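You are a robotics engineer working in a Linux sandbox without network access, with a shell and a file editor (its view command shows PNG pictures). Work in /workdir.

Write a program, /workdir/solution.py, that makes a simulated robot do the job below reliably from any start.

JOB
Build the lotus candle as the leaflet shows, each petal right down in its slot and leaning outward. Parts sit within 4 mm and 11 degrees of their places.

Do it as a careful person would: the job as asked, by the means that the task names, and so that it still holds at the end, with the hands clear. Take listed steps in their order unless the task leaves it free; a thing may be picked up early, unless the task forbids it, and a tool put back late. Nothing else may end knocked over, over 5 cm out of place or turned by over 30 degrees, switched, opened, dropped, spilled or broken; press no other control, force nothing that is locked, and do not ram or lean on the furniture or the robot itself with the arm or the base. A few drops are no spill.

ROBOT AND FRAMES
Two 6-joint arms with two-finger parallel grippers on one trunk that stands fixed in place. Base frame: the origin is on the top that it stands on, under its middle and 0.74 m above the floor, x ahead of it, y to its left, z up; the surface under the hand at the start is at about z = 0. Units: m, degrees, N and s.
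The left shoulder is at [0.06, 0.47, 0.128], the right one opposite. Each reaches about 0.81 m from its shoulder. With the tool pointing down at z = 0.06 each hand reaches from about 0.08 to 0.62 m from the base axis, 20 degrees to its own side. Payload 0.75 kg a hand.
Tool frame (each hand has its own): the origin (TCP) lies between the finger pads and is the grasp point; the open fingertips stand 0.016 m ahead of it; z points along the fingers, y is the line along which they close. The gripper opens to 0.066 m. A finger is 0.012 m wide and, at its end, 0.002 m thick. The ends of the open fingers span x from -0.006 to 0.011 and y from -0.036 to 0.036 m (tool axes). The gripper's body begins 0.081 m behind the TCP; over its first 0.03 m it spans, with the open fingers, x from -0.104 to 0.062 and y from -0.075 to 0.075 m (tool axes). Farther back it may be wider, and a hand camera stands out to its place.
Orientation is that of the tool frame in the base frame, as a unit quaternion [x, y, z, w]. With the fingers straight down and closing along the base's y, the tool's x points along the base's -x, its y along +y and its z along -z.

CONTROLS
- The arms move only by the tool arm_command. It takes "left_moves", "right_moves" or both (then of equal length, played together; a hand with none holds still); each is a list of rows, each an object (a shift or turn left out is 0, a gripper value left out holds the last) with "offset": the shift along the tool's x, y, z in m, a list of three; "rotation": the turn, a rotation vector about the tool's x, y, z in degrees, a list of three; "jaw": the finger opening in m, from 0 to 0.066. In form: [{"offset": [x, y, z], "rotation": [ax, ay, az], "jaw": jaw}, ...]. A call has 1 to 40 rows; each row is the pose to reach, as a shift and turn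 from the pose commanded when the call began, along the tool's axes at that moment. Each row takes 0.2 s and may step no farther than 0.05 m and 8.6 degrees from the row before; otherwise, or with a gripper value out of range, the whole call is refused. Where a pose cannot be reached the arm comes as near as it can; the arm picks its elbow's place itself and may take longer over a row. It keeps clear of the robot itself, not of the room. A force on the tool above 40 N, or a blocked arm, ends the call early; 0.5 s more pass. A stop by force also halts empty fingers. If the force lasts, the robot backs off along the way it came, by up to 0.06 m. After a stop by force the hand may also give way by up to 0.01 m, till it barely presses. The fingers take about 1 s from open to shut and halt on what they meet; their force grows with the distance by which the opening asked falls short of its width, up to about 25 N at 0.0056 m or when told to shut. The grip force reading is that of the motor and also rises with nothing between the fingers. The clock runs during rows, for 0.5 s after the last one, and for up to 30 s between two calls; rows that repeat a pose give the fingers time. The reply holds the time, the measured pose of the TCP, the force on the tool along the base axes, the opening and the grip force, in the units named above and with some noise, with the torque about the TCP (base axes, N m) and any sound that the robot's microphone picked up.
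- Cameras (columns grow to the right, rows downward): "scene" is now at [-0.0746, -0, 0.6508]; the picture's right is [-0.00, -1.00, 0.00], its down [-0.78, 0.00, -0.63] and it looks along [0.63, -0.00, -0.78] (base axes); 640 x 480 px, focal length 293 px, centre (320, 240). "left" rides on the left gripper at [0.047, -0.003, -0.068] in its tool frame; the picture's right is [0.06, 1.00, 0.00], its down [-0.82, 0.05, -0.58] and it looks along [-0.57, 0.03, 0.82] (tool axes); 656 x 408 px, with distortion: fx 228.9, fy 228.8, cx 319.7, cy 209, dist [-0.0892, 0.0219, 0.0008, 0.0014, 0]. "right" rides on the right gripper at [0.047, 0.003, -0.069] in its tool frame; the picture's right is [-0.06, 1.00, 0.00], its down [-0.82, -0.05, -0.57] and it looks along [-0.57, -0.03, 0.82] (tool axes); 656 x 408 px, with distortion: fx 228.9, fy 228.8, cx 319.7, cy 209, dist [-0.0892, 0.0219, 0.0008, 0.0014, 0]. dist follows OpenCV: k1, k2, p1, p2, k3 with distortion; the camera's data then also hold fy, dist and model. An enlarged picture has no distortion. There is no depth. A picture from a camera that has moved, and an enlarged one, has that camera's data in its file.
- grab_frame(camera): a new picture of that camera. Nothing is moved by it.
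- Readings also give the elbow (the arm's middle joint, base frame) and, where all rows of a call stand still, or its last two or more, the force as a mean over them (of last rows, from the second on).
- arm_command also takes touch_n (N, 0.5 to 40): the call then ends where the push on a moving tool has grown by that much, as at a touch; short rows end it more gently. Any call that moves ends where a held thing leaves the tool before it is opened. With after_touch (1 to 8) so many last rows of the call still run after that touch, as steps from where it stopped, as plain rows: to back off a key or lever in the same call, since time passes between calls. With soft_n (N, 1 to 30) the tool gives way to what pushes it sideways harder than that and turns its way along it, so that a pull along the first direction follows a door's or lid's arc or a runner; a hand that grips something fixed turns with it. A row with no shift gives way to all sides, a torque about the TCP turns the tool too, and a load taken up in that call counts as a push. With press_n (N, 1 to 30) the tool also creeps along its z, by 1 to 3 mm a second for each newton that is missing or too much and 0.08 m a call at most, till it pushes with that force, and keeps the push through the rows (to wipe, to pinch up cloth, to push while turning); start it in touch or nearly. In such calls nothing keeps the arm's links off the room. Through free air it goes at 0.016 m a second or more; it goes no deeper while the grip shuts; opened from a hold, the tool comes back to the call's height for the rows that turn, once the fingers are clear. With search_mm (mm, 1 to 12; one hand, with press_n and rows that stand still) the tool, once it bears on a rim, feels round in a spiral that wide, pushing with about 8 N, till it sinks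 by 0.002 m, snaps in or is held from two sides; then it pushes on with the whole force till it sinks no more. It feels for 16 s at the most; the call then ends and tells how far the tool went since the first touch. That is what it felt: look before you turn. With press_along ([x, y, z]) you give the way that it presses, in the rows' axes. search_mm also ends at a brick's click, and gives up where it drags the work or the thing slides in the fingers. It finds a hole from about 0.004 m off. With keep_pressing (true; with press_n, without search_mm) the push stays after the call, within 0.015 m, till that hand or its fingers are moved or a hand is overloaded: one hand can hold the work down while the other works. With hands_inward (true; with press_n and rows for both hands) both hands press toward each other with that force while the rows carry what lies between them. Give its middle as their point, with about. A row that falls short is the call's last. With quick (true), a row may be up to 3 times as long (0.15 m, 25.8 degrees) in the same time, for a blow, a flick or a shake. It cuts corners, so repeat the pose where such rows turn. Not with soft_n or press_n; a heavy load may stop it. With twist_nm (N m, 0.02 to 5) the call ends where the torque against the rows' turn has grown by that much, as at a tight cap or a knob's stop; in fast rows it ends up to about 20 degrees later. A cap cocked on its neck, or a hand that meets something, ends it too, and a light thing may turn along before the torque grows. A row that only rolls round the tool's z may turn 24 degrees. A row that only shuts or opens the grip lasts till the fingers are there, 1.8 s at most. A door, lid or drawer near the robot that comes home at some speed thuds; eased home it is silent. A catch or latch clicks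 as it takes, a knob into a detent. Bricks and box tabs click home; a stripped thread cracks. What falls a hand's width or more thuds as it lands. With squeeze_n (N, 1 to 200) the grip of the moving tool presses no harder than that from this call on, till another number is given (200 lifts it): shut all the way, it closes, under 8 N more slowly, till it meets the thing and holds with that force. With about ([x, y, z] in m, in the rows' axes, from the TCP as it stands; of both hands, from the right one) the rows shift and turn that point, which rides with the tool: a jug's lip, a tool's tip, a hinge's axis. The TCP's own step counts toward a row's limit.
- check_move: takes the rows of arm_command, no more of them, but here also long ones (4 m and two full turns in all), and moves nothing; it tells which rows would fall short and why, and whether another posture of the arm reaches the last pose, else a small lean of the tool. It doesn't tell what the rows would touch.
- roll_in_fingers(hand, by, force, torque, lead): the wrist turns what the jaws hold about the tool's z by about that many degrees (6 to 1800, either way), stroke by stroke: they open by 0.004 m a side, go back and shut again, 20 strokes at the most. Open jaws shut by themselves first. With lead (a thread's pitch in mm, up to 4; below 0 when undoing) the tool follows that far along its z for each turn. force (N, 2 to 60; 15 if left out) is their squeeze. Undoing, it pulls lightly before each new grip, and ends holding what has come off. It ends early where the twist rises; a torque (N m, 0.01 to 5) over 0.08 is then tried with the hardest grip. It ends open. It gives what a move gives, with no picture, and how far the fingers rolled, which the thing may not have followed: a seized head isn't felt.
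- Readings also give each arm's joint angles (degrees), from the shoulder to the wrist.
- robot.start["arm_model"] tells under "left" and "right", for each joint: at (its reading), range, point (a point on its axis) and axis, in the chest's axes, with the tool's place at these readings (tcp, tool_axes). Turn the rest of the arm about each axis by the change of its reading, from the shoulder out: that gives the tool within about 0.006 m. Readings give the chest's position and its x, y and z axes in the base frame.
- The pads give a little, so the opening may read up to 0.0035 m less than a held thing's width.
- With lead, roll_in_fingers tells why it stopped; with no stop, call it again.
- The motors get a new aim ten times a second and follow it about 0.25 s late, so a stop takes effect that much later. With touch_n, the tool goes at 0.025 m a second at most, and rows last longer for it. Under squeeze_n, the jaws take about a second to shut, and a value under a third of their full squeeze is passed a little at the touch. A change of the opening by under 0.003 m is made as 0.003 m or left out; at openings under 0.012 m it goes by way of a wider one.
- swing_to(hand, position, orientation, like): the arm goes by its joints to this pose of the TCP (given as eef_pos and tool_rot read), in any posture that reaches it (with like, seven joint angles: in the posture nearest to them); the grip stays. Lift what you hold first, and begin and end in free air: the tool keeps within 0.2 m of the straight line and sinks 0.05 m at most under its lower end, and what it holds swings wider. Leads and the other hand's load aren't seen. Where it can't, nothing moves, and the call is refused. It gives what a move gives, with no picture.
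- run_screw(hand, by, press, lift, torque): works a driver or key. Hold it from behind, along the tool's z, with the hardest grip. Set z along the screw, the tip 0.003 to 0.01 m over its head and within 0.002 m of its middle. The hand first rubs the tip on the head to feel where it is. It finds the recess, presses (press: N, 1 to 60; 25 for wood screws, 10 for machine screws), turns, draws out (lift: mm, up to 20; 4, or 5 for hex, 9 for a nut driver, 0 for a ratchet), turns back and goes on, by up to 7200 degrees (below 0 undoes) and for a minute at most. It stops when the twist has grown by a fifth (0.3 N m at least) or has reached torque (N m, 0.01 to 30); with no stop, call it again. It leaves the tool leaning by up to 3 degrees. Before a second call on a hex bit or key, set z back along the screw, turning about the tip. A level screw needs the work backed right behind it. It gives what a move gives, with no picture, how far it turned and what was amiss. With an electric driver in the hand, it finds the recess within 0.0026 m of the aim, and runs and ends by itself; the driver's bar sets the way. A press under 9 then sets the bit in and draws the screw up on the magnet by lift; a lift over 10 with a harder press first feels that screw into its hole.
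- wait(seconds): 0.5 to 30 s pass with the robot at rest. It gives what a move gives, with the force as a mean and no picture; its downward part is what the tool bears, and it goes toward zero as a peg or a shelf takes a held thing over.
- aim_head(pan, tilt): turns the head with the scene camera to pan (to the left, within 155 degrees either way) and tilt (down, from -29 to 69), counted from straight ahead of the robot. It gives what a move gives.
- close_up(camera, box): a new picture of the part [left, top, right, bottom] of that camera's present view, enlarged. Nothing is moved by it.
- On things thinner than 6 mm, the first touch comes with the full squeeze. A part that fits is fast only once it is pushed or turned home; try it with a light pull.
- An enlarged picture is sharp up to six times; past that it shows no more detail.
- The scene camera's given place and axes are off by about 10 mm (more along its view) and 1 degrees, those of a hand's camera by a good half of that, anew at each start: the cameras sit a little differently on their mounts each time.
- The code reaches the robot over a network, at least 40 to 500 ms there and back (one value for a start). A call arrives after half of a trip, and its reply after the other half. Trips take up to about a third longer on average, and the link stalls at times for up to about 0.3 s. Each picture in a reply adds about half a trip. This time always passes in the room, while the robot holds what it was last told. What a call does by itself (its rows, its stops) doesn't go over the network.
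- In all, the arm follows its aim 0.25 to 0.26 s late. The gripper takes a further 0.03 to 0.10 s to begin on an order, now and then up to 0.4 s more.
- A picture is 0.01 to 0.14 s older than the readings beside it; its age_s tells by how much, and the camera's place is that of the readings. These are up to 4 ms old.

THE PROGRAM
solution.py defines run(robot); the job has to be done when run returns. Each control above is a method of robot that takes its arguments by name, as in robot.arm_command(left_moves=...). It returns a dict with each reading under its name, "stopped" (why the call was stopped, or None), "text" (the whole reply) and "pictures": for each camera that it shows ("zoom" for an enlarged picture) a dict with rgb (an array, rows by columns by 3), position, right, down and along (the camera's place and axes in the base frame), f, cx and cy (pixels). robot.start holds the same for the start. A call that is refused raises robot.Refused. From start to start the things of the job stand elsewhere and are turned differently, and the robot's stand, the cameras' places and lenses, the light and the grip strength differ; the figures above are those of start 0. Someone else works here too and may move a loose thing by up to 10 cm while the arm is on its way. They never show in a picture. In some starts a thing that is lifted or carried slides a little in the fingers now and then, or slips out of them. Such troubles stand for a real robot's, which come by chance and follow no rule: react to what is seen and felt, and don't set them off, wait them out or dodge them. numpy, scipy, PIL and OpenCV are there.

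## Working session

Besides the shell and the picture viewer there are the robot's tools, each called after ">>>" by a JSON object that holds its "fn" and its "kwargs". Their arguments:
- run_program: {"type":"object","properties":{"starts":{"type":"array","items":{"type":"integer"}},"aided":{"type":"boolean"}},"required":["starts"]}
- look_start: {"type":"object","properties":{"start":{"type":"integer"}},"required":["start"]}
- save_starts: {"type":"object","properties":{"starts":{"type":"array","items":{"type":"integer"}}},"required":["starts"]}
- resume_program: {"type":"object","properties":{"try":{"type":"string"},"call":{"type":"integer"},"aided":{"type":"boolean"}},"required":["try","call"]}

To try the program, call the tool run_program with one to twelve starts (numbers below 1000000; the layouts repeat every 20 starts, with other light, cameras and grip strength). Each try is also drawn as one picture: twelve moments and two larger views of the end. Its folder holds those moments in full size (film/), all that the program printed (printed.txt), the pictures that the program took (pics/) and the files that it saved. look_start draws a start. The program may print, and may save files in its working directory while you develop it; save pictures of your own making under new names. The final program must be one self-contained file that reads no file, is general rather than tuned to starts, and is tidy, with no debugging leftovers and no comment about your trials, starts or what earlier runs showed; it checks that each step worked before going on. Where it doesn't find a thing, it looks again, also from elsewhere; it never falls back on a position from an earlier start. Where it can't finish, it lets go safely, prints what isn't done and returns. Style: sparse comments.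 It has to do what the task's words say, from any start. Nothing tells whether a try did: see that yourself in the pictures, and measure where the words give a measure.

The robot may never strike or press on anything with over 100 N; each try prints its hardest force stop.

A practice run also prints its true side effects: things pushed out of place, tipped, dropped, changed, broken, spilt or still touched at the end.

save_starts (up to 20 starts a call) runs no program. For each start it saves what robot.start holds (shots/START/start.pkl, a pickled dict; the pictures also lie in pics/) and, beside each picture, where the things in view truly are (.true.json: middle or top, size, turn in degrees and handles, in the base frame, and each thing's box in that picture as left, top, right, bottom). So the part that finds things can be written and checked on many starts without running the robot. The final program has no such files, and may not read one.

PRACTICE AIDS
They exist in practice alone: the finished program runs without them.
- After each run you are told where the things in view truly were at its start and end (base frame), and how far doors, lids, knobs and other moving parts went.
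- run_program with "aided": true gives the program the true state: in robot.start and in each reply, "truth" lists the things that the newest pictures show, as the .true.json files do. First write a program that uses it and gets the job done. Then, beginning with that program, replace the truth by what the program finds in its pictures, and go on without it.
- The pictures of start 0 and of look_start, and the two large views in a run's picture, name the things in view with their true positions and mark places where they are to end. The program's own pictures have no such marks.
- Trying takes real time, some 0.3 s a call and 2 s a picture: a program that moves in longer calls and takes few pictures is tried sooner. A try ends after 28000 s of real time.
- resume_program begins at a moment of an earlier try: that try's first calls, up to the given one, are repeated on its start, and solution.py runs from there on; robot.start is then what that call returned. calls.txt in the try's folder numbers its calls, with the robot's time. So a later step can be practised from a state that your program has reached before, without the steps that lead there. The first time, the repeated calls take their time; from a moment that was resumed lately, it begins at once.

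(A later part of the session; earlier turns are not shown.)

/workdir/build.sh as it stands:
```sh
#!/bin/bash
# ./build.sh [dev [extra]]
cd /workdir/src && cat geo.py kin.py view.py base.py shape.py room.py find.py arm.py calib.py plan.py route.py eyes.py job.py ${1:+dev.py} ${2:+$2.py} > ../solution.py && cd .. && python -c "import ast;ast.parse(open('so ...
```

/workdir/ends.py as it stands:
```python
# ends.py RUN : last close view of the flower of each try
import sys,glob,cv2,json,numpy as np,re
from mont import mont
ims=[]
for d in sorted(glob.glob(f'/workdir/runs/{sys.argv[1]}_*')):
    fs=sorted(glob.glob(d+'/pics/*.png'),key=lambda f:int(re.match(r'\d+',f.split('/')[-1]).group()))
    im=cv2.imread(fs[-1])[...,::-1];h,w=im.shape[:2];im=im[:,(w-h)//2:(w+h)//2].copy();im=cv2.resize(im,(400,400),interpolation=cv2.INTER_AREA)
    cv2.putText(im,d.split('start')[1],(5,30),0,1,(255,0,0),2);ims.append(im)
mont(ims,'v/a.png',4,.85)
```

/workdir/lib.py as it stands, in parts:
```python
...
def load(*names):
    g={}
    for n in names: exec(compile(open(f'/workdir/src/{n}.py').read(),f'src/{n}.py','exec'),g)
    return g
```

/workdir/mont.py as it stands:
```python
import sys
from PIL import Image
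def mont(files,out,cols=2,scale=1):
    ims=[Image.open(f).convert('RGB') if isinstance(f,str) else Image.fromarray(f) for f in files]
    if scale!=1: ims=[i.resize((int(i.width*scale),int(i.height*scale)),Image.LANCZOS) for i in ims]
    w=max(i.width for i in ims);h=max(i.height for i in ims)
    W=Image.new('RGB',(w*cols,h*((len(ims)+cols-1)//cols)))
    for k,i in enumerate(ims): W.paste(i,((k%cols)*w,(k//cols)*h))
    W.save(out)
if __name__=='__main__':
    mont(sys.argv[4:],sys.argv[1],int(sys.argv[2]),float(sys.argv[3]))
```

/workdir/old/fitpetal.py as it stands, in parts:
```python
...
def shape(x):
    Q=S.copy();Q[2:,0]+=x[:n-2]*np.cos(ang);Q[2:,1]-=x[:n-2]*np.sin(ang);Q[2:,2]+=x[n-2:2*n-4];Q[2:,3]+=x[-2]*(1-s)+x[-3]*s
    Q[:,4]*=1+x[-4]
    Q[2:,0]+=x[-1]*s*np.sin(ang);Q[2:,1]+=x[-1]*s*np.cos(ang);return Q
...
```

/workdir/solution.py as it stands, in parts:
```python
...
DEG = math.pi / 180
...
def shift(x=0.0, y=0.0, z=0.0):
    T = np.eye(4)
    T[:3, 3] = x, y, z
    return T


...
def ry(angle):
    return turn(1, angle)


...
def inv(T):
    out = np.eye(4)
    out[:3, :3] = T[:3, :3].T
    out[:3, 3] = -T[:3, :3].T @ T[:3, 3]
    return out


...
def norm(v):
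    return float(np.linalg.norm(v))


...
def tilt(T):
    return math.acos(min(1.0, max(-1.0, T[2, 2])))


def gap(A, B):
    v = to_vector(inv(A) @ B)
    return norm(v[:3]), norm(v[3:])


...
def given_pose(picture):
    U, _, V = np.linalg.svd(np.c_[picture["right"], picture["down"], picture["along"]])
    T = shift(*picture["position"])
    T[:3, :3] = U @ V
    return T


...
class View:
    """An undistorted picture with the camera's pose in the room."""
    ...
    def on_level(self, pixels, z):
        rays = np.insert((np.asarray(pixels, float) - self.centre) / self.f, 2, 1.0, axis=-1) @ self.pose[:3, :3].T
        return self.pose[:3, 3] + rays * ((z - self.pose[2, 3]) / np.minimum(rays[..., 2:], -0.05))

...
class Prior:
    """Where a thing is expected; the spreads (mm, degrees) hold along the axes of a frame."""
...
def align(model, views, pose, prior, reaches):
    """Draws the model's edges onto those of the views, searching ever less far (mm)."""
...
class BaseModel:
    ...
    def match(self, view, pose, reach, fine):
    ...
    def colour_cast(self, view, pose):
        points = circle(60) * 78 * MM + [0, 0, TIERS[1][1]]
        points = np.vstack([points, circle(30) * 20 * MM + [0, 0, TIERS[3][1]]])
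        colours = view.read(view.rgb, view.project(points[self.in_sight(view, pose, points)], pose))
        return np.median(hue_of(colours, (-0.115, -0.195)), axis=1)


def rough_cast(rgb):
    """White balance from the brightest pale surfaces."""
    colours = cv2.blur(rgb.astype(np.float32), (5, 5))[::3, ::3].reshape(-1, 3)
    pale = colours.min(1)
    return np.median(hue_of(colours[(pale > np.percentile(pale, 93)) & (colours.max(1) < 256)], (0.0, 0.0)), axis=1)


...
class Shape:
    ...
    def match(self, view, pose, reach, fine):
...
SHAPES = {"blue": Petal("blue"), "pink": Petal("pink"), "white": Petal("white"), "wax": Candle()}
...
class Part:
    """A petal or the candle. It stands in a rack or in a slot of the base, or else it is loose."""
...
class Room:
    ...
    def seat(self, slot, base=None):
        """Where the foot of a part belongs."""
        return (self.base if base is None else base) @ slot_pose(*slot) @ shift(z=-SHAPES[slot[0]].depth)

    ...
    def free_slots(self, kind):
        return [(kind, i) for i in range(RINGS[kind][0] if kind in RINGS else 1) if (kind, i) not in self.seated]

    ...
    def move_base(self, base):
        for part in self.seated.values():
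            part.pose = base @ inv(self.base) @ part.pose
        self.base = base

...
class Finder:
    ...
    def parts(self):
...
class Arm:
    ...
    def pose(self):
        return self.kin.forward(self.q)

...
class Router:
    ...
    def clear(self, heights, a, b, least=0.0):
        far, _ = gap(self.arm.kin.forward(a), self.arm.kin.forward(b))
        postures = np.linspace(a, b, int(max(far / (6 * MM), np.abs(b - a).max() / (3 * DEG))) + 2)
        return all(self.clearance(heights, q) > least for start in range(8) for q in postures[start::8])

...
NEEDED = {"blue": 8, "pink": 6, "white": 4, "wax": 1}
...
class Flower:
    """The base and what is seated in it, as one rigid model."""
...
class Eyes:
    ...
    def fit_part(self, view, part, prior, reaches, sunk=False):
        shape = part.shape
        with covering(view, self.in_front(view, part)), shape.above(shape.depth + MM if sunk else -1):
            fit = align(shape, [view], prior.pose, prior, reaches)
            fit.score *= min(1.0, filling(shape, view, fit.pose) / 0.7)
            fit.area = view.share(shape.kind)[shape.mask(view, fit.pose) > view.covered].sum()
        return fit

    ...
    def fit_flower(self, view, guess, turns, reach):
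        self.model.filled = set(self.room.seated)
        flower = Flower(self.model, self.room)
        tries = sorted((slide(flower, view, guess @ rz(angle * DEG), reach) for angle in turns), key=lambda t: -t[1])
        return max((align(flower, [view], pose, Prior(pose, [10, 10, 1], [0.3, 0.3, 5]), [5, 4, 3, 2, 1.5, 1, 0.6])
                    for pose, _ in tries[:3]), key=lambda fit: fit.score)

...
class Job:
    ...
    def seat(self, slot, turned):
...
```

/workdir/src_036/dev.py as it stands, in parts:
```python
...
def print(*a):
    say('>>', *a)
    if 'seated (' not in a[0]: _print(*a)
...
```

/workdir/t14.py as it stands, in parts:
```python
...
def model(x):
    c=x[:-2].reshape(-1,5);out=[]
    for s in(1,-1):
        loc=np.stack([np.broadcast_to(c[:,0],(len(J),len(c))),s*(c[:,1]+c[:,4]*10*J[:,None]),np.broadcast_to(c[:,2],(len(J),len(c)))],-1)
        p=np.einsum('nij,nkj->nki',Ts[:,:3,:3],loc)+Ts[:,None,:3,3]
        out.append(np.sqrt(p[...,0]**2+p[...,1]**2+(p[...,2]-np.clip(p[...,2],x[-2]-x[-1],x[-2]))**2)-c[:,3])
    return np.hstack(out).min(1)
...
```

```bash
cd /workdir && python ends.py 037 && cat > meas.py <<'E'
# meas.py RUN.. : from the last close view, each white petal and the candle against its seat
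import sys,glob,re,json,cv2,numpy as np,warnings
warnings.simplefilter('ignore')
from solution import *
for run in sys.argv[1:]:
  for d in sorted(glob.glob(f'/workdir/runs/{run}_*')):
    fs=sorted(glob.glob(d+'/pics/*.png'),key=lambda f:int(re.match(r'\d+',f.split('/')[-1]).group()))
    p=json.load(open(fs[-1][:-4]+'.json'));p['rgb']=cv2.imread(fs[-1])[...,::-1].copy()
    v=View(p,given_pose(p),rough_cast(p['rgb']))
    room=Room([]);room.base=np.eye(4);model=BaseModel()
    for kind in NEEDED:
        for slot in room.free_slots(kind):
            part=Part(SHAPES[kind],room.seat(slot)@ry(SHAPES[kind].lean));part.slot=slot;room.parts.append(part)
    e=Eyes.__new__(Eyes);e.room,e.model=room,model
    c=v.on_level(v.size/2,0.05)
    f=e.fit_flower(v,shift(c[0],c[1]),range(-104,-75,3),25)
    v.cast=model.colour_cast(v,f.pose);v.shares.clear()
    f=align(Flower(model,room),[v],f.pose,Prior(f.pose,15,2),[3,2,1.5,1,.6,.6])
    room.move_base(f.pose);out=[]
    for part in room.parts[14:]:
        r=e.fit_part(v,part,Prior(part.pose,[1.5,1.5,4],[5,5,5],part.pose),[6,4,3,2,1,.6],True)
        C=shift(*part.shape.middle);m=inv(part.pose@C)@r.pose@C
        out.append('%s %.1fmm %.0f° (%.2f)'%(part.shape.kind[:2],norm(m[:3,3])*1e3,tilt(m)/DEG if part.shape.kind=='wax' else gap(np.eye(4),m)[1]/DEG,r.score))
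    print(d.split('start')[1],'%.2f'%f.score,' | '.join(out))
E
python meas.py 036 037
```

```text
100 0.57 wh 1.0mm 2° (1.00) | wh 0.9mm 1° (0.96) | wh 1.5mm 3° (0.96) | wh 0.5mm 1° (0.83) | wa 2.8mm 1° (0.98)
101 0.55 wh 0.8mm 1° (1.00) | wh 1.1mm 2° (1.00) | wh 1.7mm 3° (0.98) | wh 0.2mm 0° (1.00) | wa 2.4mm 1° (0.98)
102 0.60 wh 0.6mm 1° (1.00) | wh 0.9mm 1° (0.98) | wh 0.4mm 1° (0.95) | wh 0.2mm 0° (1.00) | wa 2.5mm 1° (0.98)
103 0.58 wh 0.4mm 1° (1.00) | wh 0.6mm 1° (0.98) | wh 0.2mm 0° (0.96) | wh 1.3mm 1° (0.74) | wa 2.4mm 1° (0.96)
104 0.58 wh 1.2mm 2° (1.00) | wh 0.8mm 1° (0.98) | wh 0.8mm 1° (0.98) | wh 1.2mm 0° (0.95) | wa 2.5mm 1° (0.98)
105 0.60 wh 1.3mm 2° (1.00) | wh 1.4mm 2° (1.00) | wh 0.6mm 1° (0.92) | wh 1.8mm 1° (1.00) | wa 2.1mm 1° (0.96)
106 0.60 wh 0.8mm 1° (1.00) | wh 1.0mm 2° (1.00) | wh 0.8mm 1° (0.92) | wh 1.4mm 1° (0.95) | wa 2.5mm 1° (0.92)
107 0.55 wh 0.5mm 1° (0.98) | wh 0.9mm 2° (1.00) | wh 0.2mm 1° (1.00) | wh 1.2mm 1° (0.89) | wa 2.9mm 1° (0.94)
108 0.55 wh 0.8mm 2° (1.00) | wh 1.4mm 2° (1.00) | wh 0.5mm 1° (0.98) | wh 0.8mm 0° (1.00) | wa 2.6mm 1° (0.96)
109 0.57 wh 0.3mm 1° (1.00) | wh 0.5mm 1° (0.98) | wh 0.6mm 1° (0.90) | wh 0.5mm 1° (0.84) | wa 3.1mm 1° (0.98)
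110 0.60 wh 0.2mm 1° (1.00) | wh 0.7mm 1° (0.98) | wh 0.3mm 1° (0.93) | wh 0.2mm 0° (0.55) | wa 1.9mm 0° (0.98)
111 0.56 wh 0.9mm 2° (1.00) | wh 0.3mm 1° (0.96) | wh 1.0mm 1° (0.79) | wh 0.8mm 1° (1.00) | wa 2.2mm 1° (0.96)
112 0.61 wh 0.5mm 1° (1.00) | wh 0.5mm 1° (1.00) | wh 1.1mm 1° (0.96) | wh 0.4mm 1° (1.00) | wa 1.9mm 1° (0.92)
113 0.56 wh 0.5mm 1° (1.00) | wh 0.7mm 1° (0.94) | wh 0.4mm 1° (0.97) | wh 1.0mm 1° (0.95) | wa 3.3mm 1° (0.98)
114 0.59 wh 1.3mm 2° (0.98) | wh 1.0mm 1° (1.00) | wh 0.5mm 0° (0.97) | wh 0.4mm 0° (0.96) | wa 2.1mm 1° (0.98)
115 0.60 wh 0.6mm 1° (1.00) | wh 1.2mm 1° (1.00) | wh 0.6mm 1° (0.95) | wh 1.4mm 1° (0.98) | wa 2.7mm 2° (1.00)
116 0.58 wh 1.0mm 2° (0.96) | wh 0.4mm 1° (0.96) | wh 1.0mm 1° (0.88) | wh 1.7mm 1° (0.90) | wa 2.4mm 1° (1.00)
117 0.57 wh 0.4mm 1° (1.00) | wh 1.3mm 2° (1.00) | wh 0.2mm 0° (0.93) | wh 0.6mm 1° (0.83) | wa 1.9mm 0° (1.00)
118 0.61 wh 1.0mm 1° (0.98) | wh 0.4mm 0° (0.98) | wh 0.2mm 1° (1.00) | wh 0.8mm 0° (0.96) | wa 1.9mm 1° (0.96)
119 0.60 wh 0.5mm 1° (0.98) | wh 1.0mm 1° (1.00) | wh 0.3mm 1° (1.00) | wh 0.7mm 1° (0.98) | wa 2.3mm 1° (1.00)
```

View /workdir/v/a.png

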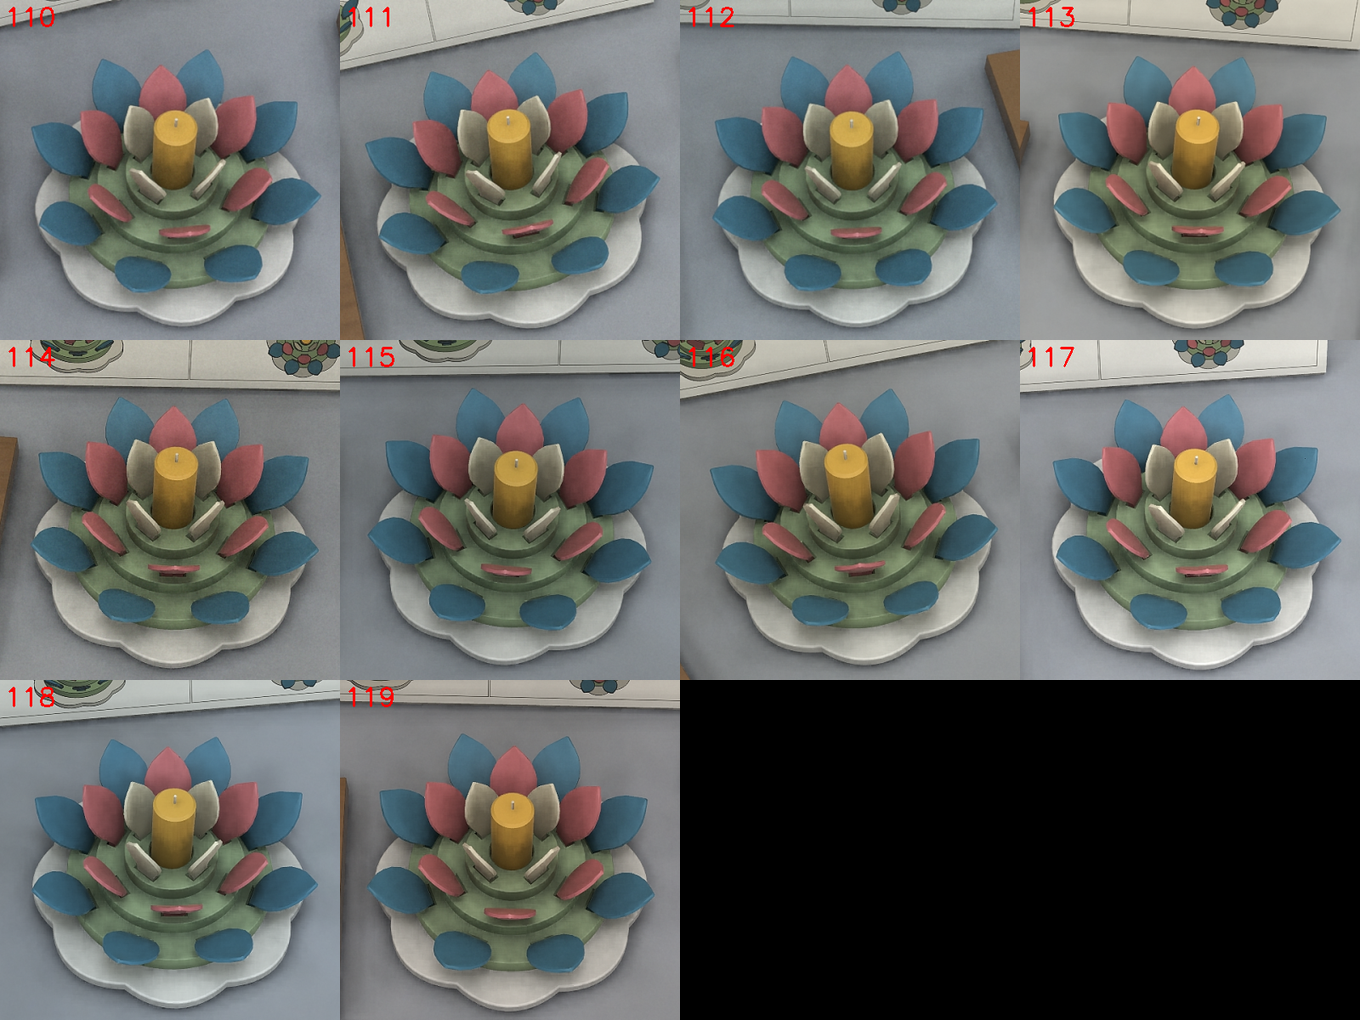

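```bash
cd /workdir && sed -e "s/out.append(.*/part.shape.kind=='wax' and out.append(str(np.round((apply(r.pose,part.shape.middle)-part.middle)*1e3,1))+' sight '+str(np.round(unit(part.middle-v.pose[:3,3]),2)))/" meas.py > /tmp/m2.py && PYTHONPATH=. python /tmp/m2.py 037; for d in runs/035_*; do grep -B8 'candle is seated' $d/dev.txt | grep 'sits' | cut -c1-120; echo; done
```

```text
1179.3 #622   sits True [-0.6 0.5 -0.1|-0.2 1.4 -0.4]
1183.1 #625   sits True [-1.0 -0.2 -0.2|-0.0 0.4 -0.9]

1184.7 #584   sits True [0.7 0.6 -0.2|0.3 0.0 -0.6]
1189.2 #587   sits True [1.2 0.5 -0.0|0.1 0.3 -0.5]

 998.0 #558   sits True [-0.1 0.3 0.3|0.0 -0.2 -0.2]
1001.5 #561   sits True [-0.4 0.0 -0.3|-0.0 0.2 0.1]

 951.3 #537   sits True [0.4 -0.2 0.2|-0.2 0.4 -0.9]
 954.9 #540   sits True [0.8 -0.4 0.1|-0.0 0.2 -1.2]

1017.5 #572   sits True [-0.4 -0.6 -0.4|0.1 -0.2 0.1]
1020.9 #575   sits True [-0.4 -0.5 -0.4|0.0 -0.1 -0.3]

1102.4 #599   sits True [0.9 -0.2 0.2|-0.1 -0.6 -0.1]
1106.4 #602   sits True [0.7 0.6 0.2|0.1 0.4 -0.2]

1192.9 #557   sits True [0.6 -0.4 0.1|0.1 -0.1 -0.3]
1197.2 #560   sits True [0.5 -1.0 -0.1|-0.1 -0.0 -0.7]

1130.9 #568   sits True [0.1 0.5 -0.1|0.2 -0.2 0.4]
1134.8 #571   sits True [-0.6 0.8 0.7|0.0 -0.1 0.3]
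Traceback (most recent call last):
  File "/tmp/m2.py", line 2, in <module>
    import sys,glob,re,json,cv2,numpy as np,warnings
ModuleNotFoundError: No module named 'cv2'
```

```bash
cd /workdir && cp /tmp/m2.py m2.py && python m2.py 037
```

```text
110 0.60 [-0.6  0.3  1.7] sight [ 0.57 -0.12 -0.81]
111 0.56 [-1.2 -0.5  1.8] sight [ 0.62 -0.1  -0.78]
112 0.61 [-1.2  0.2  1.4] sight [ 0.57 -0.09 -0.82]
113 0.56 [-1.8  1.2  2.6] sight [ 0.59 -0.03 -0.81]
114 0.59 [-0.9  0.2  1.9] sight [ 0.63  0.   -0.78]
115 0.60 [-2.2  0.   1.4] sight [ 0.57 -0.07 -0.82]
116 0.58 [-1.3  0.6  1.9] sight [ 0.63 -0.11 -0.77]
117 0.57 [-0.2  0.7  1.8] sight [ 0.58 -0.14 -0.8 ]
118 0.61 [-1.   0.1  1.7] sight [ 0.61 -0.14 -0.78]
119 0.60 [-1.7  0.   1.5] sight [ 0.57 -0.03 -0.82]
```

```bash
cd /workdir && cmp solution.py solution_036.py && ./build.sh dev x1
```

```text
2803 solution.py
```

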